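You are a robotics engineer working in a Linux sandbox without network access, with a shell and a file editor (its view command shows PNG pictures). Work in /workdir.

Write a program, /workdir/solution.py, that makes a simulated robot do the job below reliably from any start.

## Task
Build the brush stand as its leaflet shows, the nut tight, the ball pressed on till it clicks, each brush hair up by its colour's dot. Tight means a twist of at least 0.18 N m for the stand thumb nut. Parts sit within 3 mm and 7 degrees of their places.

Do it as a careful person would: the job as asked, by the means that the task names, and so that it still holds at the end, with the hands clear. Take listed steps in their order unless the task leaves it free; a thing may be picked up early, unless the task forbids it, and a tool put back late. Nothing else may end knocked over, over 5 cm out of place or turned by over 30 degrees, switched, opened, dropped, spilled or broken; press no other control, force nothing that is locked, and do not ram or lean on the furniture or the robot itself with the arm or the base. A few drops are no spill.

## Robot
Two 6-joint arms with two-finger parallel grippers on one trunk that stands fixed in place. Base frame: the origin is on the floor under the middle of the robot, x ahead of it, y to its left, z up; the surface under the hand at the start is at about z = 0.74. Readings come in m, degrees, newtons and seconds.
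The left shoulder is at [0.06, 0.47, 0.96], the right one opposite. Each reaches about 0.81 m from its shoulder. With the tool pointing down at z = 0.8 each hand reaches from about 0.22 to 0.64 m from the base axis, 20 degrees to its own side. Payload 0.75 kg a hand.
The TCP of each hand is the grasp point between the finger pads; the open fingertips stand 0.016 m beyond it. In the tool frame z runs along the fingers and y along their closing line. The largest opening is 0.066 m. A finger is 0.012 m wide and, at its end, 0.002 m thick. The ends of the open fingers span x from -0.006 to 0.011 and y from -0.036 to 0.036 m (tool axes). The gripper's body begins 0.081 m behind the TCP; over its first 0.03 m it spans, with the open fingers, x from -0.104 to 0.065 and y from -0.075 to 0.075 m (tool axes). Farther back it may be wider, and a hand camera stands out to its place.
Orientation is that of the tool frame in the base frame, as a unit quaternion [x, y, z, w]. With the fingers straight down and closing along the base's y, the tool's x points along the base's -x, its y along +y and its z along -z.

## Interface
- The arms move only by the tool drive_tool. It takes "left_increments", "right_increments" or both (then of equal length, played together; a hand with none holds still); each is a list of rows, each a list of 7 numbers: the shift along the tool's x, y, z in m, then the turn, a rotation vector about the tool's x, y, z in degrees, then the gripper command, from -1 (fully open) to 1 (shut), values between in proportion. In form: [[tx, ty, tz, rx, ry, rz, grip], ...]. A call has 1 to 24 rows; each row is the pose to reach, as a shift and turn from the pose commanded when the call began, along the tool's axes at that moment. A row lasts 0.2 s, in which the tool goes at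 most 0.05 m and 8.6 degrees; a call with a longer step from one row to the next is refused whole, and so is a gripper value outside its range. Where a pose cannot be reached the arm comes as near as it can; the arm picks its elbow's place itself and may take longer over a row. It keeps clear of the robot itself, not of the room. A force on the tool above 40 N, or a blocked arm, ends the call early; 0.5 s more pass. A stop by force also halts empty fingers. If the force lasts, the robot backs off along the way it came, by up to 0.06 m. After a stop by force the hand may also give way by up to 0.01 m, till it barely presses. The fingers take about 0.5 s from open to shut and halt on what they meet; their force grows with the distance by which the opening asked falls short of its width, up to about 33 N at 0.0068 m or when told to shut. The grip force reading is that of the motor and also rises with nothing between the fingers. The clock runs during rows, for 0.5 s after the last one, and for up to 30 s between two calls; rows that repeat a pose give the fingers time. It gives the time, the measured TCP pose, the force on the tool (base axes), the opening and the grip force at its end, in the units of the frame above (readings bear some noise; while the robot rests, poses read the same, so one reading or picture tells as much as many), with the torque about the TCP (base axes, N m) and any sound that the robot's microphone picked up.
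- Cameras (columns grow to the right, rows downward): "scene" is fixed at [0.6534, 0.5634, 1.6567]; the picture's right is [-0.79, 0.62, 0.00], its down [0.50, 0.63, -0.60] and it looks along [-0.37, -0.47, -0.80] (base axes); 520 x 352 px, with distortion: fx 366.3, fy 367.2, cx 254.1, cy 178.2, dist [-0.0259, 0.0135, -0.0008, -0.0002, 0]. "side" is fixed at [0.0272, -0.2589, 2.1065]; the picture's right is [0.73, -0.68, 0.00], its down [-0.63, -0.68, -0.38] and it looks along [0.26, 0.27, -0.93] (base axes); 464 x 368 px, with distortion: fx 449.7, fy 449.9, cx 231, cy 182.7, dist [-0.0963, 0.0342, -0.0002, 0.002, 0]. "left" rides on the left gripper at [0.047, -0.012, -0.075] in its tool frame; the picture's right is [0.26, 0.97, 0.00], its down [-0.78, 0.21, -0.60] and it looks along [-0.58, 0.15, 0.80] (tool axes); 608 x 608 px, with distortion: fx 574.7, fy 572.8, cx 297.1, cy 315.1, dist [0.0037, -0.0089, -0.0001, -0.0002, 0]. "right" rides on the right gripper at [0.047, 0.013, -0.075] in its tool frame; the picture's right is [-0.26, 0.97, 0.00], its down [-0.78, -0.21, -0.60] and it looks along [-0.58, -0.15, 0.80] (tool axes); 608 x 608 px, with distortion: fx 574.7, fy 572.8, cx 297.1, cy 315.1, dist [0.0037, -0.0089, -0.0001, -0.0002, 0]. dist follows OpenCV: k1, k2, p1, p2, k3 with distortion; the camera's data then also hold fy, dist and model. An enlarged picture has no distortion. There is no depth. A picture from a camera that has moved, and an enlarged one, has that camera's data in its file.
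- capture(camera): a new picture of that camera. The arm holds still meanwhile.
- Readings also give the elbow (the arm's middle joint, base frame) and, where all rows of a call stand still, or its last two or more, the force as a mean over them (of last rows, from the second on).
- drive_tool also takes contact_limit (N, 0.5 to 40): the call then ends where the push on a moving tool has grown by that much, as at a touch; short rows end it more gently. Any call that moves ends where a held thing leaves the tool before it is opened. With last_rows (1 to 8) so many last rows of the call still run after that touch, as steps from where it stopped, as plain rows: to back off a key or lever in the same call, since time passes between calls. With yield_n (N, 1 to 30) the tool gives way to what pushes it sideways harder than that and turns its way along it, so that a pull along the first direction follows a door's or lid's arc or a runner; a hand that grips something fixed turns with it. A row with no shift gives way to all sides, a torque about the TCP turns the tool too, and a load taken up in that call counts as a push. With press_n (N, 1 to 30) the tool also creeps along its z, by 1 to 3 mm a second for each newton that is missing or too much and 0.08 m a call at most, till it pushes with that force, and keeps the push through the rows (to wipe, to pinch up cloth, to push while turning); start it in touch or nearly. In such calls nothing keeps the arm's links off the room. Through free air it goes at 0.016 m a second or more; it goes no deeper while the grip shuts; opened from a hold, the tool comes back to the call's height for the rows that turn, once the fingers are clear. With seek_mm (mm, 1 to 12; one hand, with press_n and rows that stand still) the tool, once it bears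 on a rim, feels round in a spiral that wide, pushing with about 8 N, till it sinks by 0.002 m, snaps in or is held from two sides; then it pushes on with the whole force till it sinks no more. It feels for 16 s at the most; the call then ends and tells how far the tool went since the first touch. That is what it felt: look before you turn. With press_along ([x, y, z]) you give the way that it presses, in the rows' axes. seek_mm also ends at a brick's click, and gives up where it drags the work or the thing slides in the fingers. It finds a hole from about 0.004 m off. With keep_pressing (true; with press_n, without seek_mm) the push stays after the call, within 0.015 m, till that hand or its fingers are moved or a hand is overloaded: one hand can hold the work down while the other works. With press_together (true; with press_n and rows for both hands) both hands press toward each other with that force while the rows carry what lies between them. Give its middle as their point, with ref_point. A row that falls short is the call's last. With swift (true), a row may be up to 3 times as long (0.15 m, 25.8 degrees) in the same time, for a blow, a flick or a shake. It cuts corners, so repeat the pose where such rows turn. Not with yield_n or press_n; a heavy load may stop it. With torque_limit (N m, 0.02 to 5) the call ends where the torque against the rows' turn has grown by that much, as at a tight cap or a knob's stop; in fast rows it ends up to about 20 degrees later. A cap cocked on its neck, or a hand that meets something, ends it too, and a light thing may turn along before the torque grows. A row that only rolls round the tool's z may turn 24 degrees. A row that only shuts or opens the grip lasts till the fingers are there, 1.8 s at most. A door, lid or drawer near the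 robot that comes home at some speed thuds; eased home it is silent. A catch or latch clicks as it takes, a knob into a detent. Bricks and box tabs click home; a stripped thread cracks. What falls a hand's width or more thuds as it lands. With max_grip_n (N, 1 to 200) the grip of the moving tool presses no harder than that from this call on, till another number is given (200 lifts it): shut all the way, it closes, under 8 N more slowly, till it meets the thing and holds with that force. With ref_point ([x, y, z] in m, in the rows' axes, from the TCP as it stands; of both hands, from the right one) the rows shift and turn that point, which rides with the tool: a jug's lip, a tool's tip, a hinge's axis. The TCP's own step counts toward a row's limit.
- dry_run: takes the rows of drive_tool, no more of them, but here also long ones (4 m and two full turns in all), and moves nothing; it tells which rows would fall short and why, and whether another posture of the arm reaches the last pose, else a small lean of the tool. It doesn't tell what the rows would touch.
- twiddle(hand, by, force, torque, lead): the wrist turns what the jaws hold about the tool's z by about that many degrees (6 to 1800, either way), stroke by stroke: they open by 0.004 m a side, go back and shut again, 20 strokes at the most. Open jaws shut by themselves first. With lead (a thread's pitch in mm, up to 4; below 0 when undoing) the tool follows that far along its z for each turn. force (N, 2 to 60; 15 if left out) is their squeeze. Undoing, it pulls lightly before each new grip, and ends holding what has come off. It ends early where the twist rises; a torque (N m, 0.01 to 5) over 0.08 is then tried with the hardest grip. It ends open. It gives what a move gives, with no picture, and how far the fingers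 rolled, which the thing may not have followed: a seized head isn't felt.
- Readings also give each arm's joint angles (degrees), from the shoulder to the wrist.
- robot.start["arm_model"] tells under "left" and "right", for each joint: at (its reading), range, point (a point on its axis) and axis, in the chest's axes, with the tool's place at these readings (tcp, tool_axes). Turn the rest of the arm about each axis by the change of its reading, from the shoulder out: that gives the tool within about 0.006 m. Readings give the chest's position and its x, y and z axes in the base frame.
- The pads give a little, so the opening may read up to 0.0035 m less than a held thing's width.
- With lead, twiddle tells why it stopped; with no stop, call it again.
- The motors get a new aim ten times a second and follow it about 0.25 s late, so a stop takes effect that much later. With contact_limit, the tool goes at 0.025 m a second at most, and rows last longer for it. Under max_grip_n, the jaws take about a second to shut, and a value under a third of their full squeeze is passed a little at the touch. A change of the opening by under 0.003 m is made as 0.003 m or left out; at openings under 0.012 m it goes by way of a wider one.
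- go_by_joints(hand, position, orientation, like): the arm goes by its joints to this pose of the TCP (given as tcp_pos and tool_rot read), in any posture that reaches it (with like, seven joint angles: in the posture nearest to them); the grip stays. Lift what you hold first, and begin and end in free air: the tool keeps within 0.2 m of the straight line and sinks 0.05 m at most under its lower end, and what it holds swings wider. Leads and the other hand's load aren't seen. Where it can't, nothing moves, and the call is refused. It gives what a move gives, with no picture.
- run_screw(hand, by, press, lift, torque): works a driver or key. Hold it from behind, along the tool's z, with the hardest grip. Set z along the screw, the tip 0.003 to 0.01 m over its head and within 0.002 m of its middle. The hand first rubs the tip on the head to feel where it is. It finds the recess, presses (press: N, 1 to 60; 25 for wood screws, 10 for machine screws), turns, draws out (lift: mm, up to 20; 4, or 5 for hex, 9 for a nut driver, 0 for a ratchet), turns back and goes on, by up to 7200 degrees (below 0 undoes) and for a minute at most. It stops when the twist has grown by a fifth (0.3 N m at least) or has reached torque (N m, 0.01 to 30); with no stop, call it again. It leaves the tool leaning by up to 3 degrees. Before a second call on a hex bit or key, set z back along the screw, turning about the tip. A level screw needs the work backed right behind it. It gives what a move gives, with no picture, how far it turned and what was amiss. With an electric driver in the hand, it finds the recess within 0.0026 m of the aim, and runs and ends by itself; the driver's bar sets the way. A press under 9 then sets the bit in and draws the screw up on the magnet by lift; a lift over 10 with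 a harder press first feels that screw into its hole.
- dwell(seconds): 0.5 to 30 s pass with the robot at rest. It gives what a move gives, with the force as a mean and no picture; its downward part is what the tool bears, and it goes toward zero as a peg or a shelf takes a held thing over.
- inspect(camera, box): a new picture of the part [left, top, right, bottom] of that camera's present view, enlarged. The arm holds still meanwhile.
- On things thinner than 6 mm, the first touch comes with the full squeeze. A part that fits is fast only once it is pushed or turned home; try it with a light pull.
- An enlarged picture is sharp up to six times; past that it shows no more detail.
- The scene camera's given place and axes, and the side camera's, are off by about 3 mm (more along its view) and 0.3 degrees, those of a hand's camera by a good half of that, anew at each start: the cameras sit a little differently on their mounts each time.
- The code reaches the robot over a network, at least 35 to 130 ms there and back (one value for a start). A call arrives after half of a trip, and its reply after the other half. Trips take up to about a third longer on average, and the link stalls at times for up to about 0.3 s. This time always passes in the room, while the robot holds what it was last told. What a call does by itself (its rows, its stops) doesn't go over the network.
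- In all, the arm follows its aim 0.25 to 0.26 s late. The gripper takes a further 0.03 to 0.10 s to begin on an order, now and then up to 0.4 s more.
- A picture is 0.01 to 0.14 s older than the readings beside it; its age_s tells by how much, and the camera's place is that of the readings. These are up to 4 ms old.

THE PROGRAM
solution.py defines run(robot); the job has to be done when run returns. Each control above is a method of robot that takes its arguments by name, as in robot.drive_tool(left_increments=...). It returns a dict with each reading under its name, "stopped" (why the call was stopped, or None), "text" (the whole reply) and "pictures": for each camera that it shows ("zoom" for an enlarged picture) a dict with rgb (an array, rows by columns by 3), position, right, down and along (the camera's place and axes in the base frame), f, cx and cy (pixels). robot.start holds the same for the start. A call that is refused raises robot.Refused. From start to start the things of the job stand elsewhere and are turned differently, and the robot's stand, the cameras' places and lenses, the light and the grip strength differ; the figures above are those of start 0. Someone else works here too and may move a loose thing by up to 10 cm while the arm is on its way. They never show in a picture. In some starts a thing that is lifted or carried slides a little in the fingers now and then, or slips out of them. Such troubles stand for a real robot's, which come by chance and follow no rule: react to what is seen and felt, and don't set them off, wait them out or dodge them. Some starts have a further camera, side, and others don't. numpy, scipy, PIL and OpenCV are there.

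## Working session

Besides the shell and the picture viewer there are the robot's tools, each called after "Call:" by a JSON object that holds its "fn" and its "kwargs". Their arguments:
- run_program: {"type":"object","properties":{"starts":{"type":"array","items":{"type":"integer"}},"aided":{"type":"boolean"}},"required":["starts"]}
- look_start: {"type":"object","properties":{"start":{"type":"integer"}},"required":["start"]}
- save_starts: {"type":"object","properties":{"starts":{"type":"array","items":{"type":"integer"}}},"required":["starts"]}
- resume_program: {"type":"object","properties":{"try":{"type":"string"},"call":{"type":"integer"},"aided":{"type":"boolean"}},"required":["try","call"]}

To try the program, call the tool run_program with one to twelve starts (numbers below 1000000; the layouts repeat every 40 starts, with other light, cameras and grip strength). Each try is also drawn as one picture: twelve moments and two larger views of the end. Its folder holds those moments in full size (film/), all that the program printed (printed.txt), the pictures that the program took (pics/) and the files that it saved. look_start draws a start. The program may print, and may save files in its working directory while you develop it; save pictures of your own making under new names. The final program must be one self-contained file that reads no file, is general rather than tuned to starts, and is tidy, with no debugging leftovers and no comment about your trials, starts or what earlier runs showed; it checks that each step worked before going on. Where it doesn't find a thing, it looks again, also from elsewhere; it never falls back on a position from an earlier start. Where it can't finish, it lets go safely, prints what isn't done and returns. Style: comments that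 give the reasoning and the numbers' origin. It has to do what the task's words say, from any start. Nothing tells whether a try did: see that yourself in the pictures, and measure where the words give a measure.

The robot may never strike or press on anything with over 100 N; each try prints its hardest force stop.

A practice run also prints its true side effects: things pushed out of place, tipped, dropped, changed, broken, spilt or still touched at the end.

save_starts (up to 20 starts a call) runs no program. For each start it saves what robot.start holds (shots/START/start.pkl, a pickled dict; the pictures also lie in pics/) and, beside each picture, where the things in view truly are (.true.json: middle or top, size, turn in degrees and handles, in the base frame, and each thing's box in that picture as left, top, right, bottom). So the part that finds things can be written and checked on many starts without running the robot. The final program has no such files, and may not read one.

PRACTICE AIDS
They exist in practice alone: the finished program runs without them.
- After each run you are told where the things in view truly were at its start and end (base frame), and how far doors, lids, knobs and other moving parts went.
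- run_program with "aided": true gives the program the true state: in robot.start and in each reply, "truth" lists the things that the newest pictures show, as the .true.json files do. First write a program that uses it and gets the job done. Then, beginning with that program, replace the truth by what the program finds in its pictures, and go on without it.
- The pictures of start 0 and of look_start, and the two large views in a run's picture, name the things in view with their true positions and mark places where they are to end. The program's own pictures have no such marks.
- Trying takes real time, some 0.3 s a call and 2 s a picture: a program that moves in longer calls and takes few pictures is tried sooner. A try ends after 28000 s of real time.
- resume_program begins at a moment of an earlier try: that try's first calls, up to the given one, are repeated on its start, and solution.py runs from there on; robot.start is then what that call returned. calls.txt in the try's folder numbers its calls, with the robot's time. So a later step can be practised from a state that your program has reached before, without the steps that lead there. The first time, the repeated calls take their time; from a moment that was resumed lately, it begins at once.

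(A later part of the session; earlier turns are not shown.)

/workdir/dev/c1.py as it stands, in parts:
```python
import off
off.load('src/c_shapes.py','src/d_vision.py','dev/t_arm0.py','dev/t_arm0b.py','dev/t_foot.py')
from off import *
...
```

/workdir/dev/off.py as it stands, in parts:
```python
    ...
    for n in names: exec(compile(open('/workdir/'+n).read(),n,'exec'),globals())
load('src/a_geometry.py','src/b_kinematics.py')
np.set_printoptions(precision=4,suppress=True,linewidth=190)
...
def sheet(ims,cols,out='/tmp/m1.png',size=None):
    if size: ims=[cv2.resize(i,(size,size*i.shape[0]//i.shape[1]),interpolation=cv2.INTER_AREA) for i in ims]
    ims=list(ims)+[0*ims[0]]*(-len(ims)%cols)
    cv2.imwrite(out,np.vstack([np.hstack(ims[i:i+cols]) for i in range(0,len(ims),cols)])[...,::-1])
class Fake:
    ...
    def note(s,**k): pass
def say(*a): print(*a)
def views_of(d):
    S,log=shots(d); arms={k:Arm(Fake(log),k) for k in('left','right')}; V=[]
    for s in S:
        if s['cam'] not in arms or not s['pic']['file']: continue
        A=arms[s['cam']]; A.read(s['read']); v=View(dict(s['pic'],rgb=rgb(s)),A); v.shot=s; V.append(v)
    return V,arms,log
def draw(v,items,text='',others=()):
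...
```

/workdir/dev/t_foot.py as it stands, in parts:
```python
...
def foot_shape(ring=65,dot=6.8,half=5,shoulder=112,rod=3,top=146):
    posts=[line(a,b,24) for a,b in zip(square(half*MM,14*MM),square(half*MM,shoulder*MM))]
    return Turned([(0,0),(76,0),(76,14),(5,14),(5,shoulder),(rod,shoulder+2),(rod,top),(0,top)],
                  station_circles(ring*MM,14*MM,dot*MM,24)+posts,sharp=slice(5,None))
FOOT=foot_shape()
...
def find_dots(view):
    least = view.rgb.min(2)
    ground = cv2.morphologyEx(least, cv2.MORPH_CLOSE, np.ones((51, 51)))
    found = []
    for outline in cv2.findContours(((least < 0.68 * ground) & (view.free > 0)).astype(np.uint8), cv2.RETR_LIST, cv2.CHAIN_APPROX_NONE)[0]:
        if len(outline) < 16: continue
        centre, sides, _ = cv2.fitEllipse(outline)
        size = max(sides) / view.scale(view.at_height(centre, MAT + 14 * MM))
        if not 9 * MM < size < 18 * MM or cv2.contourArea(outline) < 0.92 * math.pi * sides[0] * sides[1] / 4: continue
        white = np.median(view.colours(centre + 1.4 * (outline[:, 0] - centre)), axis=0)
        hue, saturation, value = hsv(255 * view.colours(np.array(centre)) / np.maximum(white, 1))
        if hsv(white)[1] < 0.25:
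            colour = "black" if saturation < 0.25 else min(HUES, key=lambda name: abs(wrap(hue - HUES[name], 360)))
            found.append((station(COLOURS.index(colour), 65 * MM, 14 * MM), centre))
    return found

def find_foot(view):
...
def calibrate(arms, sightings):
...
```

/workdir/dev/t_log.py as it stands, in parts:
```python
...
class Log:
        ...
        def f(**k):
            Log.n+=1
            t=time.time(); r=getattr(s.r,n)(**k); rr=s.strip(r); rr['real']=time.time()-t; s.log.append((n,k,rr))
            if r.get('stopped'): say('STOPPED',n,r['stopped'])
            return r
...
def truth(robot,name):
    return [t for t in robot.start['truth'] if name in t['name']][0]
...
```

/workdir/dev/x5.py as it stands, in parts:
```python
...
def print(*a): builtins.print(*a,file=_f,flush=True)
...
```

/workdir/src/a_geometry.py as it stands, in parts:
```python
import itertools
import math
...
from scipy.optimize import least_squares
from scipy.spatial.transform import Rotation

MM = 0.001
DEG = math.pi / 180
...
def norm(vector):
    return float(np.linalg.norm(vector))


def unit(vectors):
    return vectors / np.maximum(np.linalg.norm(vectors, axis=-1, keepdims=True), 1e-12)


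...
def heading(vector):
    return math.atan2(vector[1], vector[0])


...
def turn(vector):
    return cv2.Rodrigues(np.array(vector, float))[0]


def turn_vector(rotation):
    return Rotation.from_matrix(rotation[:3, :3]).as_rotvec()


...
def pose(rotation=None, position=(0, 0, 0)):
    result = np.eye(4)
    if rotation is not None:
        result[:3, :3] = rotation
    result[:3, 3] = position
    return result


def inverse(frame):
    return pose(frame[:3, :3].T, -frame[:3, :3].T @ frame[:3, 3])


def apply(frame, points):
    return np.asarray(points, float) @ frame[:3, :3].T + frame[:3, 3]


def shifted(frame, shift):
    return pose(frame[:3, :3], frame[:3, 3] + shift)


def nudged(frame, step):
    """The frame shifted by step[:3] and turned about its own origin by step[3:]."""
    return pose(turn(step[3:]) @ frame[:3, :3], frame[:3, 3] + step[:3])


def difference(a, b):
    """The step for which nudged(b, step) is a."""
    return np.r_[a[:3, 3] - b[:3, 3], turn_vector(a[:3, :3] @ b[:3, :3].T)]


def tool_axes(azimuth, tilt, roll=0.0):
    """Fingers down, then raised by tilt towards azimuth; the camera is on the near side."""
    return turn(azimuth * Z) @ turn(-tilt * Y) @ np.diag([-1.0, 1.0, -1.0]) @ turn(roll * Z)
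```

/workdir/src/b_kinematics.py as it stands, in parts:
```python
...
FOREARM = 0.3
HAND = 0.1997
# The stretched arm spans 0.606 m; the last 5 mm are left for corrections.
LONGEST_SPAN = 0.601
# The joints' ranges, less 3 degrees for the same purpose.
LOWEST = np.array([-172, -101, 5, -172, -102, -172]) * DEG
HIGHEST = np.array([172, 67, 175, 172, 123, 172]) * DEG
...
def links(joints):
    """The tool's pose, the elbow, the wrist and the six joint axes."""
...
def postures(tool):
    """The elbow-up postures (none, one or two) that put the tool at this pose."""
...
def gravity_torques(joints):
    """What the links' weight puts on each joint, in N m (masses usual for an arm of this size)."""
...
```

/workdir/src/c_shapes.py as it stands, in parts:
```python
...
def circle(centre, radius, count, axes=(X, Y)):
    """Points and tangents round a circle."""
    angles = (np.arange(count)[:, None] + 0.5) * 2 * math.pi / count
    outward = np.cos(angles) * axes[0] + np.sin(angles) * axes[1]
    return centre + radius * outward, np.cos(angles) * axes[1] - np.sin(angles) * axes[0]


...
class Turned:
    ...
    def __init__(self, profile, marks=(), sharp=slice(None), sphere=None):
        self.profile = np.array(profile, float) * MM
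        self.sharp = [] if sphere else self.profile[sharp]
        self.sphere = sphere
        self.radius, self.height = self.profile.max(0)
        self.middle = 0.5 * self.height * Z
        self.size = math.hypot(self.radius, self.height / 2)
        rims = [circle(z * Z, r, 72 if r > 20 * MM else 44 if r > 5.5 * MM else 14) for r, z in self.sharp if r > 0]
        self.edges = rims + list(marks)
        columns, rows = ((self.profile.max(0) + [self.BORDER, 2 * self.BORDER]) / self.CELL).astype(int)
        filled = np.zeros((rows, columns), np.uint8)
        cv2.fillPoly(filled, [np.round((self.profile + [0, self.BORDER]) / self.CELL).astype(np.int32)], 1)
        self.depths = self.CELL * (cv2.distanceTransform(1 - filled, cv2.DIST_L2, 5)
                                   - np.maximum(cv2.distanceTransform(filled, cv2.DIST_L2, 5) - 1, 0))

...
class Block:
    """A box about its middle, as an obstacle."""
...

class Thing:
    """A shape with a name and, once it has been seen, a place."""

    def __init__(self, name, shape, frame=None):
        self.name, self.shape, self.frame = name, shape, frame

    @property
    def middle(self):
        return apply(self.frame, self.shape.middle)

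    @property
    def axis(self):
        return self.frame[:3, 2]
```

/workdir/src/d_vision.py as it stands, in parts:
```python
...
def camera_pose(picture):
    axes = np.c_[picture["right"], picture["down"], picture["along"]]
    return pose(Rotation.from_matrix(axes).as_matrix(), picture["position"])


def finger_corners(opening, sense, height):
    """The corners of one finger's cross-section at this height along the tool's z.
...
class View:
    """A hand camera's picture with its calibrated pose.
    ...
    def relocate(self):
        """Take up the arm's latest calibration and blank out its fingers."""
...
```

View /tmp/m1.png

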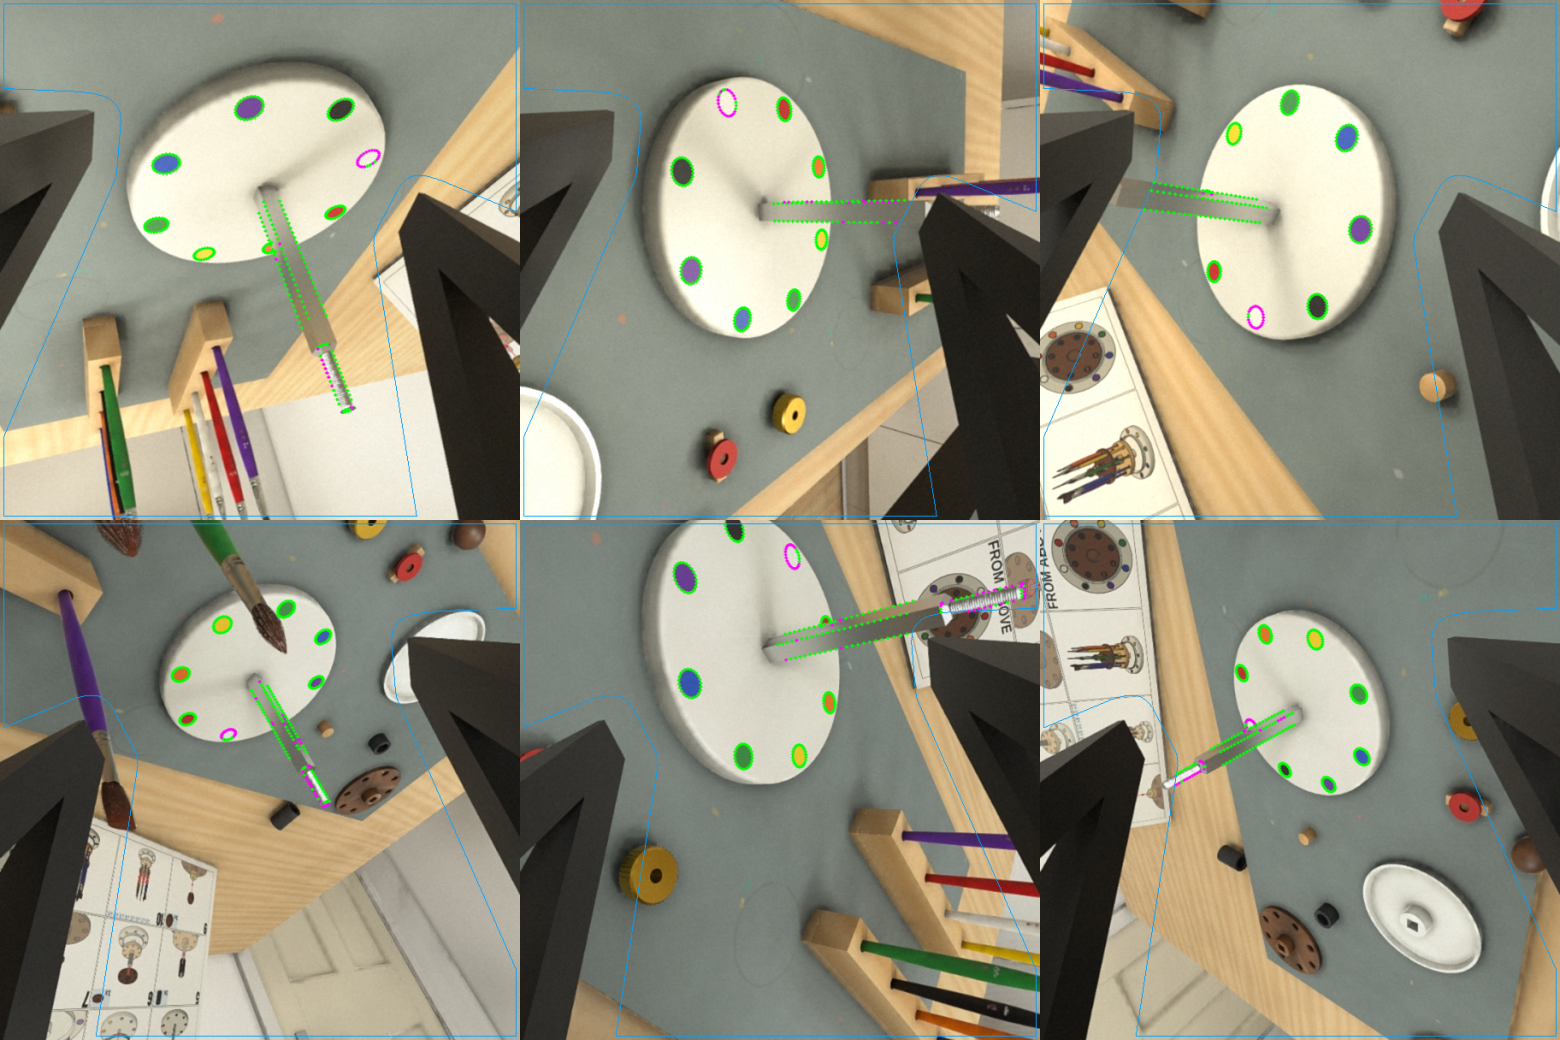

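```bash
cd /workdir/src && cat > e_arm.py <<'E'
# ---------------------------------------------------------------------------
# One arm: where it truly is, and moving it there without touching anything
# ---------------------------------------------------------------------------

# How far the readings may be out, as standard deviations: six joint zeros, the
# shoulder's place (3) and lean (2), the camera's place (3) and turn (3) on the hand.
ERROR_SIZES = np.r_[[0.4 * DEG] * 3, [1.3 * DEG] * 3, [3 * MM] * 3, [0.5 * DEG] * 2, [1.5 * MM] * 3, [0.15 * DEG] * 3]
# A joint rests off its command by a sag per N m of weight, and stops short of
# it by a friction band (both from commands against readings in free air).
SAG = np.array([0, 0.165, 0.1, 0.75, 0.3, 0.7]) * DEG
BAND = np.array([0.08, 0.3, 0.3, 0.16, 0.19, 0.18]) * DEG
BAND_PER_LOAD = np.array([0, 0.065, 0.03, 0, 0, 0]) * DEG


class Trouble(Exception):
    """A step did not work; it may be tried again."""


@functools.lru_cache(maxsize=None)
def hand_balls(opening_mm, sign):
    """The hand as balls (x, y, z, radius) in the tool's frame, from pictures of it by the other hand."""
    balls = [(x, y, -86, 17) for x in (-11, 7) for y in range(-64, 65, 16)]
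    balls += [(0, 0, -115, 36), (0, 0, -150, 32), (0, 0, -180, 32), (0, 0, -205, 32)]
    balls += [(-38, 0, -114, 15), (-68, 0, -120, 28), (-90, 0, -112, 28)]
    balls += [(35, -8 * sign, -90, 9), (54, -13 * sign, -82, 14)]
    balls += [(x, sense * (opening_mm / 2 + 14), -64, 14) for x in (-13, 3, 19) for sense in (-1, 1)]
    balls = list(np.array(balls) * MM)
    for sense, height in itertools.product((-1, 1), (16, 13, 9, 5, 0, -5, -11, -17, -24, -31, -39, -47, -55)):
        corners = finger_corners(opening_mm * MM, sense, height * MM)
        for start, end in zip(corners, np.roll(corners, 1, axis=0)):
            count = math.ceil(norm(end - start) / (7 * MM))
            balls += [(*point, 0) for point in np.linspace(start, end, count, endpoint=False)]
    return np.array(balls)


def gap(balls, things):
    """The least distance from these balls to those things."""
    least = 1.0
    for thing in things:
        local = (balls[:, :3] - thing.frame[:3, 3]) @ thing.frame[:3, :3]
        near = ((local - thing.shape.middle) ** 2).sum(1) < (thing.shape.size + balls[:, 3] + min(least, 0.03)) ** 2
        if near.any():
            least = min(least, (thing.shape.distance(local[near]) - balls[near, 3]).min())
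    return least


class Arm:
    def __init__(self, robot, side, obstacles):
        self.robot, self.side, self.obstacles = robot, side, obstacles
        self.sign = 1 if side == "left" else -1
        self.senses = np.array([-self.sign, 1, 1, -self.sign, 1, -self.sign])
        start = robot.start
        self.shoulder = np.round(np.add(start["chest position"], start["arm_model"][side]["point"][1]), 3)
        self.set_errors(np.zeros(len(ERROR_SIZES)))
        self.sounds = ""
        self.read(start)
        self.mount = inverse(self.reported) @ camera_pose(start["pictures"][side])
        self.mount_doubt = 4 * MM
        self.other = None
        self.grip = -1.0
        self.load, self.in_hand = None, None
        self.command, self.aim, self.trend = self.joints, self.joints, np.zeros(6)
        self.command_known = False

    # -- where the arm is

    def read(self, reply):
        self.reported = pose(Rotation.from_quat(reply[f"{self.side}_tool_rot"]).as_matrix(),
                             reply[f"{self.side}_tcp_pos"])
        self.joints = np.delete(reply[f"{self.side}_joint angles"], 2) * DEG * self.senses
        self.opening = reply[f"{self.side}_grip_width"]
        self.force = np.array(reply[f"{self.side}_wrist_force"])
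        self.moment = np.array(reply[f"{self.side}_moment"])
        self.reply = reply

    def set_errors(self, errors):
        self.errors = errors
        self.base = pose(turn([*errors[9:11], 0]), self.shoulder + errors[6:9])

    def nominal(self, joints):
        return shifted(links(joints)[0], self.shoulder)

    def forward(self, joints):
        return self.base @ links(joints + self.errors[:6])[0]

    def corrected(self, reported, joints):
        """The true pose for a reported one; the pose reading is finer than the joints'."""
        return self.forward(joints) @ inverse(self.nominal(joints)) @ reported

    @property
    def tool(self):
        return self.corrected(self.reported, self.joints)

    @property
    def true_mount(self):
        return nudged(self.mount, self.errors[11:])

    # -- planning

    def solutions(self, tool):
        return [joints - self.errors[:6] for joints in postures(inverse(self.base) @ tool)]

    def reach(self, tool, near=None):
        """The posture for a pose, nearest to near or else least twisted; None if there is none."""
        near = np.zeros(6) if near is None else near
        return min(self.solutions(tool), key=lambda joints: abs(joints - near).sum(), default=None)

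    def straight(self, joints, goal, step=5 * MM):
        """Postures along the straight way from these joints to a pose; None if the arm can't follow it."""
        start = self.forward(joints)
        move = difference(goal, start)
        count = max(1, math.ceil(max(norm(move[:3]), 0.1 * norm(move[3:])) / step))
        path = [joints]
        for k in range(1, count + 1):
            path.append(self.reach(nudged(start, move * k / count), path[-1]))
            # A jump means that the wrist flips or passes its straight, singular posture.
            if path[-1] is None or abs(path[-1] - path[-2]).max() > 4 * DEG + 1.2 * DEG * step / MM:
                return None
        return path[1:]

    def looking(self, target, distance, azimuth, tilt, roll=0.0, row=-0.22):
        """The pose that shows the target in the upper part of the picture, clear of the fingers."""
        rotation = tool_axes(azimuth, tilt, roll)
        return pose(rotation, target - rotation @ apply(self.mount, distance * unit(np.array([0, row, 1.0]))))

    def balls(self, joints, opening=None, carried=None):
        """Arm, hand and what it carries (a shape and its pose in the hand) as balls in the room."""
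        tool, elbow, wrist, _ = links(joints + self.errors[:6])
        hand = hand_balls(round((self.opening if opening is None else opening) / MM), self.sign)
        if carried:
            hand = np.vstack([hand, np.pad(apply(carried[1], carried[0].skin), ((0, 0), (0, 1)))])
        limbs = np.vstack([np.linspace(0 * elbow, elbow, 6), np.linspace(elbow, wrist, 10)])
        points = apply(self.base, np.vstack([apply(tool, hand[:, :3]), limbs]))
        return np.c_[points, np.r_[hand[:, 3], [0.045] * 6, [0.032] * 10]]

    def surroundings(self, ignore=()):
        """All that the arm must keep off, the other arm included."""
        other = self.other.balls(self.other.joints, carried=self.other.carried)
        things = [thing for thing in self.obstacles() if thing not in (self.load, self.other.load, *ignore)]
        return things + [Thing("other arm", Cluster(other), np.eye(4))]

    @property
    def carried(self):
        return (self.load.shape, self.in_hand) if self.load else None

    def route(self, goal):
        """Corners of a free way to a posture: direct, or with the shoulder raised, or by chance corners."""
        things, start = self.surroundings(), self.joints

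        def room(joints):
            return gap(self.balls(joints, carried=self.carried), things)

        ends = [(self.forward(joints), room(joints)) for joints in (start, goal)]

        @functools.lru_cache(maxsize=None)
        def free(a, b):
            a, b = np.array(a), np.array(b)
            count = 2 + int(abs(b - a) @ (0.6, 0.6, 0.45, 0.2, 0.22, 0.12) / 0.015)
            for joints in np.linspace(a, b, count)[np.argsort(np.arange(count) % 5, kind="stable")]:
                # Lagging joints stray by a centimetre, so keep 2 cm, but less where an end is that tight.
                tool = self.forward(joints)
                need = min(0.02, *(there - MM + 0.15 * norm(tool[:3, 3] - end[:3, 3]) for end, there in ends))
                if room(joints) < need:
                    return False
            return True

        lifts = [np.array(lift) * DEG for lift in ((0, 0, 0, 0, 0, 0), (0, -7, 0, 0, 0, 0), (0, -14, 8, 0, 0, 0),
                                                   (0, -22, 4, 0, 0, 0), (0, -38, 18, 0, 0, 0))]
        ways = [[start + lifts[a], goal + lifts[b]] for a, b in sorted(itertools.product(range(5), repeat=2), key=sum)]
        chance = np.random.default_rng(0)
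        for first, last in ways * 8:
            ways.append([first, (first + last) / 2 + lifts[2] + chance.normal(0, 20 * DEG, 6), last])
        for way in ways:
            corners = [start, *(np.clip(joints, LOWEST, HIGHEST) for joints in way), goal]
            if all(free(tuple(a), tuple(b)) for a, b in zip(corners, corners[1:])):
                return corners[1:]
        raise Trouble(f"no free way for the {self.side} arm")

    # -- moving

    def synchronise(self):
        """Rows count from the last command, which a stop leaves unknown; an absolute move sets it anew."""
        joints = self.joints - SAG * gravity_torques(self.joints)
        goal = self.nominal(joints)
        self.read(self.robot.go_by_joints(hand=self.side, position=goal[:3, 3].tolist(),
                                          orientation=Rotation.from_matrix(goal[:3, :3]).as_quat().tolist(),
                                          like=np.insert(joints * self.senses / DEG, 2, 0).tolist()))
        self.command, self.aim, self.command_known = joints, self.joints, True

    def follow(self, path, pace=1.0, rest=2, **options):
        """Drive through these postures, leading each joint by its sag and friction. False if stopped."""
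        commands = [self.command]
        for joints in path:
            step = joints - self.aim
            self.trend = np.where(abs(step) > 0.02 * DEG, np.sign(step), self.trend)
            self.aim = joints
            load = gravity_torques(joints)
            goal = joints - SAG * load + self.trend * (BAND + BAND_PER_LOAD * abs(load))
            commands += self.rows_between(commands[-1], goal, pace)
        return self.send(commands[1:] + commands[-1:] * rest, **options)

    def rows_between(self, start, goal, pace):
        """A joint move cut into rows that keep under a row's 0.05 m and 8.6 degrees."""
        count = 1
        while True:
            rows = np.linspace(start, goal, count + 1)
            poses = [self.nominal(joints) for joints in rows]
            steps = np.linalg.norm(np.reshape([difference(a, b) for a, b in zip(poses, poses[1:])], (-1, 2, 3)), axis=2)
            excess = max(*steps.max(0) / (0.04, 8 * DEG), abs(goal - start).max() / count / (14 * DEG)) / pace
            if excess <= 1:
                return list(rows[1:])
            count = math.ceil(count * excess)

    def send(self, commands, **options):
        for first in range(0, len(commands), 24):
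            batch = commands[first:first + 24]
            back = inverse(self.nominal(self.command))
            steps = [back @ self.nominal(joints) for joints in batch]
            rows = [[*step[:3, 3].tolist(), *(turn_vector(step) / DEG).tolist(), self.grip] for step in steps]
            reply = self.robot.drive_tool(**{f"{self.side}_increments": rows}, **options)
            self.read(reply)
            if reply["stopped"]:
                self.command, self.aim, self.command_known = self.joints, self.joints, False
                return False
            self.command = batch[-1]
        return True

    def travel(self, goal):
        """Go to a posture through free air."""
        if not self.command_known:
            self.synchronise()
        if not self.follow(self.route(goal), pace=0.8):
            raise Trouble(f"the {self.side} arm was stopped on its way")

    def slide(self, goal, step=5 * MM, **options):
        """Go straight to a pose, a step to a row. False if stopped."""
        path = self.straight(self.aim, goal, step)
        if path is None:
            raise Trouble(f"the {self.side} arm can't go straight there")
        return self.follow(path, **options)

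    def park(self):
        """Draw back in front of the own shoulder, out of the other arm's way."""
        self.travel(self.reach(pose(tool_axes(0, 0), self.shoulder + (0.2, 0, 0.12))))

    def open(self, width=WIDEST):
        self.grip = float(1 - 2 * width / WIDEST)
        self.send([self.command] * 2)

    def shut(self, force=200):
        self.grip = 1.0
        self.send([self.command] * 4, max_grip_n=force)

    # -- looking

    def look(self):
        return View(self.robot.capture(camera=self.side)["pictures"][self.side], self)

    def look_closely(self, point, radius):
        """An enlarged picture of a ball of this radius about the point."""
        picture = self.robot.start["pictures"][self.side]
        width = picture["rgb"].shape[1]
        local = apply(inverse(self.tool @ self.true_mount), point)
        scale = picture["f"] / max(local[2], 0.02)
        # Six times is as much as the camera resolves.
        half = int(np.clip(radius * scale, width / 12, width / 2))
        x, y = np.clip(local[:2] * scale + (picture["cx"], picture["cy"]), half, width - half).astype(int).tolist()
        reply = self.robot.inspect(camera=self.side, box=[x - half, y - half, x + half, y + half])
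        return View(reply["pictures"]["zoom"], self)


E
python3 - <<'E'
s=open('c_shapes.py').read()
s=s.replace('''        self.edges = rims + list(marks)
''','''        self.edges = rims + list(marks)
        rings = np.vstack([np.linspace(a, b, 1 + int(norm(b - a) / (8 * MM)), endpoint=False)
                           for a, b in zip(self.profile, np.roll(self.profile, -1, axis=0))])
        self.skin = np.vstack([circle(z * Z, r, 4 + int(r / (1.2 * MM)))[0] for r, z in rings])
''')
s=s.replace('''class Thing:''','''class Cluster:
    """The other arm as an obstacle: its balls, thinned out and 15 mm fatter.

    The robot steers clear of itself, which would bend the commanded path.
    """

    middle, size = np.zeros(3), 9.0

    def __init__(self, balls):
        self.balls = np.vstack([balls[balls[:, 3] > 0], balls[balls[:, 3] == 0][::9]])

    def distance(self, points):
        return (cdist(points, self.balls[:, :3]) - self.balls[:, 3]).min(1) - 15 * MM


class Thing:''')
open('c_shapes.py','w').write(s)
s=open('a_geometry.py').read()
s=s.replace("import itertools","import functools\nimport itertools").replace("from scipy.spatial.transform","from scipy.spatial.distance import cdist\nfrom scipy.spatial.transform")
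open('a_geometry.py','w').write(s)
s=open('b_kinematics.py').read()
s=s.replace("HAND = 0.1997\n","HAND = 0.1997\nWIDEST = 0.066\nFINGER_TIP = 16 * MM\nFINGER_MIDDLE = 2.7 * MM\n")
open('b_kinematics.py','w').write(s)
s=open('../dev/t_foot.py').read()
s=s.replace("dot*MM,24)+posts","dot*MM,24)[1:]+posts")
open('../dev/t_foot.py','w').write(s)
s=open('../dev/off.py').read()
s=s.replace("Arm(Fake(log),k)","Arm(Fake(log),k,lambda:[])")
open('../dev/off.py','w').write(s)
E
cat > ../dev/t3.py <<'E'
_f=Arm.follow
def _follow(self,*a,**k):
    r=_f(self,*a,**k); self.robot.note(side=self.side, command=self.command.copy(), aim=self.aim.copy(), trend=self.trend.copy(), joints=self.joints.copy(), reported=self.reported.copy()); return r
Arm.follow=_follow
def main(robot):
    things=[Thing('all',Block((1.0,1.6,.2)),pose(position=(.65,0,.845)))]
    L,R=arms=[Arm(robot,s,lambda:things) for s in ('left','right')]; L.other,R.other=R,L
    for A in arms: A.park()
    sight=[]; rng=np.random.default_rng(0)
    for A,ys in ((L,(.5,.3,.1)),(R,(-.4,-.22,-.04))):
        for k,y in enumerate(ys):
            for x in (.28,.55)[::(-1)**k]:
                p=np.array([x,y,MAT])
                q=next(q for t in range(-15,50,10) if (q:=A.reach(A.looking(p,.42,heading(p-A.shoulder),t*DEG))) is not None)
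                A.travel(q); v=A.look(); f=find_foot(v)
                if f: sight.append((v,f))
        say(len(sight))
        foot,res=calibrate(arms,sight); p=foot[:3,3]+.04*Z; C=[]
        S=A.surroundings()
        for i in range(400):
            q=A.reach(A.looking(p,rng.uniform(.22,.34),heading(p-A.shoulder)+rng.uniform(-50,50)*DEG,rng.uniform(0,50)*DEG,rng.uniform(-60,60)*DEG,row=-.1))
            if q is not None and gap(A.balls(q),S)>.02: C.append(q)
        C=np.array(C); pick=[A.joints]
        for i in range(8): pick.append(C[cdist(C*(3,3,2,1,1,1),np.array(pick)*(3,3,2,1,1,1)).min(1).argmax()])
        for q in sorted(pick[1:],key=lambda q:q[3]):
            A.travel(q); v=A.look(); f=find_foot(v); say((q/DEG).round(),f and f.support)
            if f: sight.append((v,f))
        A.park()
    foot,res=calibrate(arms,sight); say(foot[:3,3],res.std(0),L.errors*1e3,R.errors*1e3)
    pickle.dump(({a.side:a.errors for a in arms},foot),open('cal.pkl','wb'))
    off=foot[:3,3]-truth(robot,'foot')['centre']; off[2]=0
    things[:]=[Thing('mat',Block((1.0,1.6,.1)),pose(position=(.65,0,.735))),Thing('leaf',Block((.1,.5,.5)),pose(position=foot[:3,3]+(.24,0,0)))]
    for t in robot.start['truth']:
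        if 'brush' in t['name']: things.append(Thing('b',Block((.02,.02,t['size'][2])),pose(position=t['centre']+off)))
    def looks(A,p,rad,dist,specs,name):
        for da,tilt in specs:
            for d in (1,1.3,1.7,2.2):
                q=A.reach(A.looking(p,dist*d,heading(p-A.shoulder)+da*DEG,tilt*DEG))
                if q is not None and gap(A.balls(q),A.surroundings())>.01:
                    try: A.travel(q)
                    except Trouble as e: say(e); continue
                    robot.note(name=name,at=p); A.look_closely(p,rad); break
    for t in robot.start['truth']:
        if 'brush' not in t['name']:
            r=max(t['size'])*.6+.004
            looks(L if t['centre'][1]>-.1 else R,t['centre']+off,r,.1+r,((0,-5),(40,25),(-40,45)),t['name'])
    looks(L,foot[:3,3]+.125*Z,.028,.12,((0,15),(30,65),(-30,50)),'rod')
    L.park()
    for t in robot.start['truth']:
        if 'handled' in t['name'] and t['name'].split('-')[0] in ('blue','yellow','green'):
            for h in (-.045,.045): looks(R,t['centre']+off+h*Z,.06,.17,((-35,45),(35,45)),t['name'])
E
cd /workdir && ./mk.sh src/[a-e]_*.py dev/t_log.py dev/t_foot.py dev/t3.py
```

```text
(no output)
```

Call:
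{"fn": "run_program", "kwargs": {"starts": [7,11,31,13], "aided": true}}

```text
start 7: the program ran to its end; ended at 304 s after 137 calls; force stops 0; side effects: none; picture: runs/014_start7/film.png
truly, at the start (base frame, m): brush stand foot middle [0.518, -0.007, 0.825], turned -90.0 degrees; drip dish middle [0.414, 0.169, 0.76], turned -90.0 degrees; short sleeve middle [0.608, -0.179, 0.759], turned 154.0 degrees; socket disc middle [0.349, 0.329, 0.763], turned 97.0 degrees; long sleeve middle [0.674, -0.115, 0.752], turned 93.0 degrees; guide disc middle [0.599, 0.308, 0.761], turned 59.0 degrees; fibre washer middle [0.378, 0.039, 0.761], turned -90.0 degrees; red-handled brush middle [0.518, -0.236, 0.847], turned -90.0 degrees; orange-handled brush middle [0.428, -0.292, 0.847], turned -91.0 degrees; yellow-handled brush middle [0.515, -0.347, 0.847], turned -90.0 degrees; green-handled brush middle [0.429, -0.179, 0.847], turned -91.0 degrees; blue-handled brush middle [0.427, -0.343, 0.847], turned -90.0 degrees; purple-handled brush middle [0.519, -0.18, 0.847], turned -90.0 degrees; black-handled brush middle [0.428, -0.235, 0.847], turned -90.0 degrees; white-handled brush middle [0.516, -0.29, 0.847], turned -90.0 degrees; stand thumb nut middle [0.378, -0.026, 0.759], turned -90.0 degrees
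truly, at the end (base frame, m): brush stand foot middle [0.518, -0.007, 0.825], turned -90.0 degrees; drip dish middle [0.414, 0.169, 0.76], turned -90.0 degrees; short sleeve middle [0.608, -0.179, 0.759], turned 154.0 degrees; socket disc middle [0.349, 0.329, 0.763], turned 97.0 degrees; long sleeve middle [0.674, -0.115, 0.752], turned 93.0 degrees; guide disc middle [0.599, 0.308, 0.761], turned 59.0 degrees; fibre washer middle [0.378, 0.039, 0.761], turned -90.0 degrees; red-handled brush middle [0.518, -0.236, 0.847], turned -90.0 degrees; orange-handled brush middle [0.428, -0.292, 0.847], turned -91.0 degrees; yellow-handled brush middle [0.515, -0.347, 0.847], turned -90.0 degrees; green-handled brush middle [0.429, -0.179, 0.847], turned -91.0 degrees; blue-handled brush middle [0.427, -0.343, 0.847], turned -90.0 degrees; purple-handled brush middle [0.519, -0.18, 0.847], turned -90.0 degrees; black-handled brush middle [0.428, -0.235, 0.847], turned -90.0 degrees; white-handled brush middle [0.516, -0.29, 0.847], turned -90.0 degrees; ball knob middle [0.424, -0.137, 0.763], turned 38.0 degrees

start 11: the program ran to its end; ended at 324 s after 149 calls; force stops 0; side effects: none; picture: runs/014_start11/film.png
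truly, at the start (base frame, m): brush stand foot middle [0.47, 0.0, 0.825], turned -88.0 degrees; drip dish middle [0.359, 0.172, 0.76], turned -88.0 degrees; short sleeve middle [0.607, 0.167, 0.751], turned -88.0 degrees; socket disc middle [0.346, 0.324, 0.763], turned 88.0 degrees; long sleeve middle [0.371, -0.068, 0.769], turned 0.0 degrees; guide disc middle [0.483, 0.296, 0.761], turned -101.0 degrees; fibre washer middle [0.329, 0.04, 0.761], turned -88.0 degrees; red-handled brush middle [0.48, -0.229, 0.847], turned -88.0 degrees; orange-handled brush middle [0.392, -0.288, 0.847], turned -88.0 degrees; yellow-handled brush middle [0.482, -0.339, 0.847], turned -88.0 degrees; green-handled brush middle [0.388, -0.176, 0.847], turned -88.0 degrees; blue-handled brush middle [0.394, -0.339, 0.847], turned -88.0 degrees; purple-handled brush middle [0.478, -0.172, 0.847], turned -88.0 degrees; black-handled brush middle [0.39, -0.231, 0.847], turned -88.0 degrees; white-handled brush middle [0.48, -0.282, 0.847], turned -88.0 degrees; stand thumb nut middle [0.342, 0.081, 0.759], turned 86.0 degrees
truly, at the end (base frame, m): brush stand foot middle [0.47, 0.0, 0.825], turned -88.0 degrees; drip dish middle [0.359, 0.172, 0.76], turned -88.0 degrees; short sleeve middle [0.607, 0.167, 0.751], turned -88.0 degrees; socket disc middle [0.346, 0.324, 0.763], turned 88.0 degrees; long sleeve middle [0.371, -0.068, 0.769], turned 0.0 degrees; guide disc middle [0.483, 0.296, 0.761], turned -101.0 degrees; fibre washer middle [0.329, 0.04, 0.761], turned -88.0 degrees; red-handled brush middle [0.48, -0.229, 0.847], turned -88.0 degrees; orange-handled brush middle [0.392, -0.288, 0.847], turned -88.0 degrees; yellow-handled brush middle [0.482, -0.339, 0.847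], turned -88.0 degrees; green-handled brush middle [0.388, -0.176, 0.847], turned -88.0 degrees; blue-handled brush middle [0.394, -0.339, 0.847], turned -88.0 degrees; purple-handled brush middle [0.478, -0.172, 0.847], turned -88.0 degrees; black-handled brush middle [0.39, -0.231, 0.847], turned -88.0 degrees; white-handled brush middle [0.48, -0.282, 0.847], turned -88.0 degrees; stand thumb nut middle [0.342, 0.081, 0.759], turned 86.0 degrees

start 31: the program crashed; ended at 64 s after 45 calls; force stops 0; side effects: none; picture: runs/014_start31/film.png
truly, at the start (base frame, m): brush stand foot middle [0.511, 0.144, 0.825], turned -91.0 degrees; drip dish middle [0.411, 0.322, 0.76], turned -91.0 degrees; short sleeve middle [0.313, 0.25, 0.752], turned -31.0 degrees; socket disc middle [0.452, 0.534, 0.763], turned -35.0 degrees; long sleeve middle [0.673, 0.068, 0.751], turned 86.0 degrees; guide disc middle [0.587, 0.377, 0.761], turned 2.0 degrees; fibre washer middle [0.373, 0.193, 0.761], turned -91.0 degrees; red-handled brush middle [0.508, -0.084, 0.847], turned -91.0 degrees; orange-handled brush middle [0.416, -0.139, 0.847], turned -91.0 degrees; yellow-handled brush middle [0.503, -0.195, 0.847], turned -91.0 degrees; green-handled brush middle [0.419, -0.026, 0.847], turned -91.0 degrees; blue-handled brush middle [0.415, -0.19, 0.847], turned -91.0 degrees; purple-handled brush middle [0.509, -0.029, 0.847], turned -91.0 degrees; black-handled brush middle [0.418, -0.082, 0.847], turned -91.0 degrees; white-handled brush middle [0.504, -0.139, 0.847], turned -91.0 degrees; stand thumb nut middle [0.39, 0.11, 0.759], turned 0.0 degrees
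truly, at the end (base frame, m): brush stand foot middle [0.511, 0.144, 0.825], turned -91.0 degrees; drip dish middle [0.411, 0.322, 0.76], turned -91.0 degrees; short sleeve middle [0.313, 0.25, 0.752], turned -31.0 degrees; socket disc middle [0.452, 0.534, 0.763], turned -35.0 degrees; long sleeve middle [0.673, 0.068, 0.751], turned 86.0 degrees; guide disc middle [0.587, 0.377, 0.761], turned 2.0 degrees; fibre washer middle [0.373, 0.193, 0.761], turned -91.0 degrees; red-handled brush middle [0.508, -0.084, 0.847], turned -91.0 degrees; orange-handled brush middle [0.416, -0.139, 0.847], turned -91.0 degrees; yellow-handled brush middle [0.503, -0.195, 0.847], turned -91.0 degrees; green-handled brush middle [0.419, -0.026, 0.847], turned -91.0 degrees; blue-handled brush middle [0.415, -0.19, 0.847], turned -91.0 degrees; purple-handled brush middle [0.509, -0.029, 0.847], turned -91.0 degrees; black-handled brush middle [0.418, -0.082, 0.847], turned -91.0 degrees; white-handled brush middle [0.504, -0.139, 0.847], turned -91.0 degrees; stand thumb nut middle [0.39, 0.11, 0.759], turned 0.0 degrees
Traceback (most recent call last):
  File "solution.py", line 773, in run
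    try: main(robot)
         ~~~~^^^^^^^
  File "solution.py", line 860, in main
    for i in range(8): pick.append(C[cdist(C*(3,3,2,1,1,1),np.array(pick)*(3,3,2,1,1,1)).min(1).argmax()])
                                           ~^~~~~~~~~~~~~~
ValueError: operands could not be broadcast together with shapes (0,) (6,)

start 13: the program ran to its end; ended at 327 s after 153 calls; force stops 0; side effects: none; picture: runs/014_start13/film.png
truly, at the start (base frame, m): brush stand foot middle [0.513, 0.041, 0.825], turned -90.0 degrees; drip dish middle [0.408, 0.216, 0.76], turned -90.0 degrees; short sleeve middle [0.457, 0.299, 0.759], turned 91.0 degrees; socket disc middle [0.366, 0.445, 0.763], turned -35.0 degrees; long sleeve middle [0.366, 0.122, 0.769], turned -12.0 degrees; guide disc middle [0.59, 0.27, 0.761], turned 134.0 degrees; fibre washer middle [0.373, 0.085, 0.761], turned -90.0 degrees; red-handled brush middle [0.516, -0.186, 0.847], turned -90.0 degrees; orange-handled brush middle [0.426, -0.245, 0.847], turned -90.0 degrees; yellow-handled brush middle [0.513, -0.298, 0.847], turned -90.0 degrees; green-handled brush middle [0.425, -0.132, 0.847], turned -90.0 degrees; blue-handled brush middle [0.426, -0.296, 0.847], turned -90.0 degrees; purple-handled brush middle [0.516, -0.132, 0.847], turned -90.0 degrees; black-handled brush middle [0.425, -0.188, 0.847], turned -90.0 degrees; white-handled brush middle [0.514, -0.242, 0.847], turned -90.0 degrees; stand thumb nut middle [0.381, 0.029, 0.759], turned 73.0 degrees
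truly, at the end (base frame, m): brush stand foot middle [0.513, 0.041, 0.825], turned -90.0 degrees; drip dish middle [0.408, 0.216, 0.76], turned -90.0 degrees; short sleeve middle [0.457, 0.299, 0.759], turned 91.0 degrees; socket disc middle [0.366, 0.445, 0.763], turned -35.0 degrees; long sleeve middle [0.366, 0.122, 0.769], turned -12.0 degrees; guide disc middle [0.542, 0.252, 0.761], turned 132.0 degrees; fibre washer middle [0.373, 0.085, 0.761], turned -90.0 degrees; red-handled brush middle [0.516, -0.186, 0.847], turned -90.0 degrees; orange-handled brush middle [0.426, -0.245, 0.847], turned -90.0 degrees; yellow-handled brush middle [0.514, -0.298, 0.847], turned -90.0 degrees; green-handled brush middle [0.425, -0.132, 0.847], turned -90.0 degrees; blue-handled brush middle [0.426, -0.296, 0.847], turned -90.0 degrees; purple-handled brush middle [0.516, -0.132, 0.847], turned -90.0 degrees; black-handled brush middle [0.425, -0.188, 0.847], turned -90.0 degrees; white-handled brush middle [0.514, -0.242, 0.847], turned -90.0 degrees; stand thumb nut middle [0.381, 0.029, 0.759], turned 73.0 degrees
```

```bash
cd /workdir; cat $(ls -d runs/* | tail -1)/out.txt | cut -c1-400 | head -30
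```

```text
[16] 1
[18] [-37.  25.  69.  -6.  74.  52.] 0.8974
[20] [-48.  35.  48.  -6.  91. -13.] None
[22] [-46.  22.  73.  -5.  74.   2.] None
[24] [-49.  36.  48.  -5.  90. -18.] None
[26] [-49.  36.  48.  -5.  90. -18.] None
[28] [-49.  36.  48.  -5.  90. -18.] None
[30] [-44.  33.  53.  -3.  89.  18.] None
[32] [-55.  36.  51.  -2.  83. -43.] None
[45] 3
[47] [50. 29. 63. -0. 83.  1.] 0.8584
[49] [ 46.  40.  44.   1.  96. -14.] 0.9125
[51] [ 42.  30.  59.   1.  87. -32.] 0.9061
[53] [53. 24. 70.  1. 74. 27.] None
[55] [ 54.  46.  30.   2. 100.  39.] None
[57] [ 38.  41.  38.   2.  99. -52.] 0.8864
[59] [53. 37. 45.  2. 92. 34.] None
[61] [51. 33. 55.  4. 86. 23.] None
[62] [ 0.5126 -0.0021  0.752 ] [0.4812 0.409  0.3438 0.7875 0.8245 0.284 ] [-10.3951   2.1898   2.4314  55.0382  38.2409  17.817    0.2491  -1.0997  -0.3528  10.9076  -7.5041  -0.1942   0.6816   0.7079  -1.7237   1.0714   0.1488] [11.6494 -0.4696  2.15   -2.0376 -3.6169 36.898  -0.2491  1.0997 -0.1246 -5.3274 -6.1085  0.0503  0.9356 -0.1427 -3.5901 -2.8369  0.3627]
[108] no free way for the right arm
```

```bash
cd /workdir/dev; cat > all.py <<'E'
import off,glob
off.load(*sorted(f[9:] for f in glob.glob('/workdir/src/[c-z]_*.py')))
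if not hasattr(off,'find_foot'): off.load('dev/t_foot.py')
from off import *
def calibrated(d):
    V,arms,log=views_of(d); e,foot=pickle.load(open(d+'/cal.pkl','rb'))
    for k in arms: arms[k].set_errors(e[k]); arms[k].mount_doubt=2*MM
    for v in V: v.relocate()
    return V,arms,log,foot
E
python3 - <<'E'
from all import *
V,arms,log,foot=calibrated('../runs/014_start7')
sheet([draw(v,[],'%d dots %d'%(i,len(find_dots(v)))) for i,v in list(enumerate(V))[:15]],5,size=320)
E
```

```text
(no output)
```

View /tmp/m1.png

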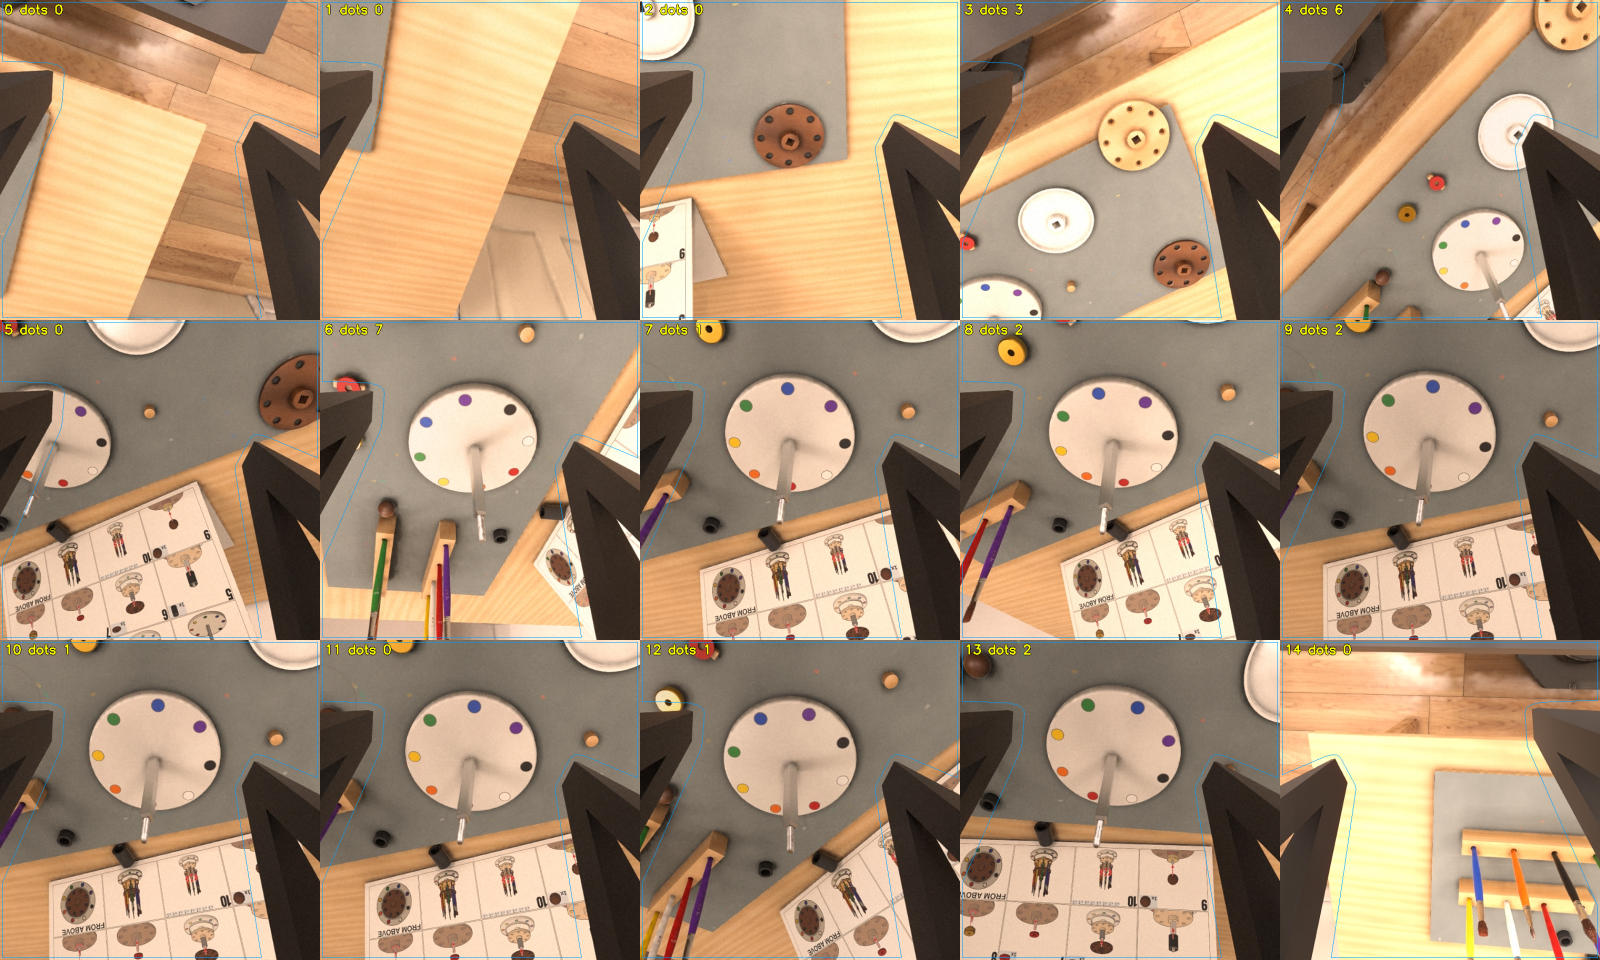

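```bash
cd /workdir/dev; sed -i 's/hsv(white)\[1\] < 0.25/hsv(white)[1] < 0.42/' t_foot.py; cat > c2.py <<'E'
from all import *
for d in sys.argv[1:]:
    V,arms,log=views_of(d)
    F=[find_foot(v) for v in V]; S=[(v,f) for v,f in zip(V,F) if f]
    foot,res=calibrate(list(arms.values()),S); print(len(res),foot[:2,3],res.std(0).round(2))
    for a in arms.values(): print('   ',(a.errors*1e3).round(1))
    pickle.dump(({k:a.errors for k,a in arms.items()},foot),open(d+'/cal.pkl','wb'))
E
python3 c2.py ../runs/014_start{7,11,13,31}; python3 - <<'E'
from all import *
V,arms,log,foot=calibrated('../runs/014_start11')
sheet([draw(v,[],'%d'%(i)) for i,v in list(enumerate(V)) if v.shot['zoom']][3:],8,size=250)
E
```

```text
21 [ 0.5137 -0.0015] [0.93 0.76 1.95 1.61 2.84 0.66]
    [-9.1 -0.4  5.  56.8 38.2 20.5  0.5 -1.2 -0.4  7.2 -2.5 -0.7  0.8  0.9 -6.1  2.5  0.2]
    [11.7  1.3  1.  -5.4 -5.1 38.  -0.5  1.2  0.5  0.3 -0.6 -1.1  1.3 -0.4 -0.2  0.3  0.2]
22 [ 0.4759 -0.0006] [1.07 0.64 1.55 1.38 1.94 0.8 ]
    [ 10.1  -0.6  -0.5 -29.    8.6   4.5   6.5   0.5   1.   -3.2   1.7   0.6  -2.   -0.5  -0.9   2.4   0.4]
    [ 22.3   5.5  -5.3 -66.2 -52.1  42.4  -6.5  -0.5   0.7   1.5   2.9  -1.9   1.4  -1.5   0.9   0.5   0.3]
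24 [0.5142 0.0392] [0.88 0.79 1.37 1.9  1.64 0.83]
    [  1.4   6.8  -3.1 -11.5  -3.   -9.9   0.2  -0.3  -2.1  -1.1  -9.   -0.8   0.4  -0.1  -0.4  -1.3  -0.1]
    [-0.7  1.2 -7.8 -2.4  5.3 27.6 -0.2  0.3 -1.2  0.5  1.6  0.7  2.4 -1.9  2.6 -0.   0.1]
11 [0.5137 0.1434] [1.05 0.55 1.41 1.06 2.13 0.34]
    [-0.   2.3 -1.3 12.6 12.  13.5  2.2 -0.9  3.4  3.7  4.4 -2.6 -0.8 -0.8 -2.3  1.9  0.4]
    [ 10.7  -3.1  -3.2 -21.3 -35.2 -56.4  -2.2   0.9  -0.1   0.7 -11.1   0.    0.6   0.    0.6  -0.5  -0.8]
```

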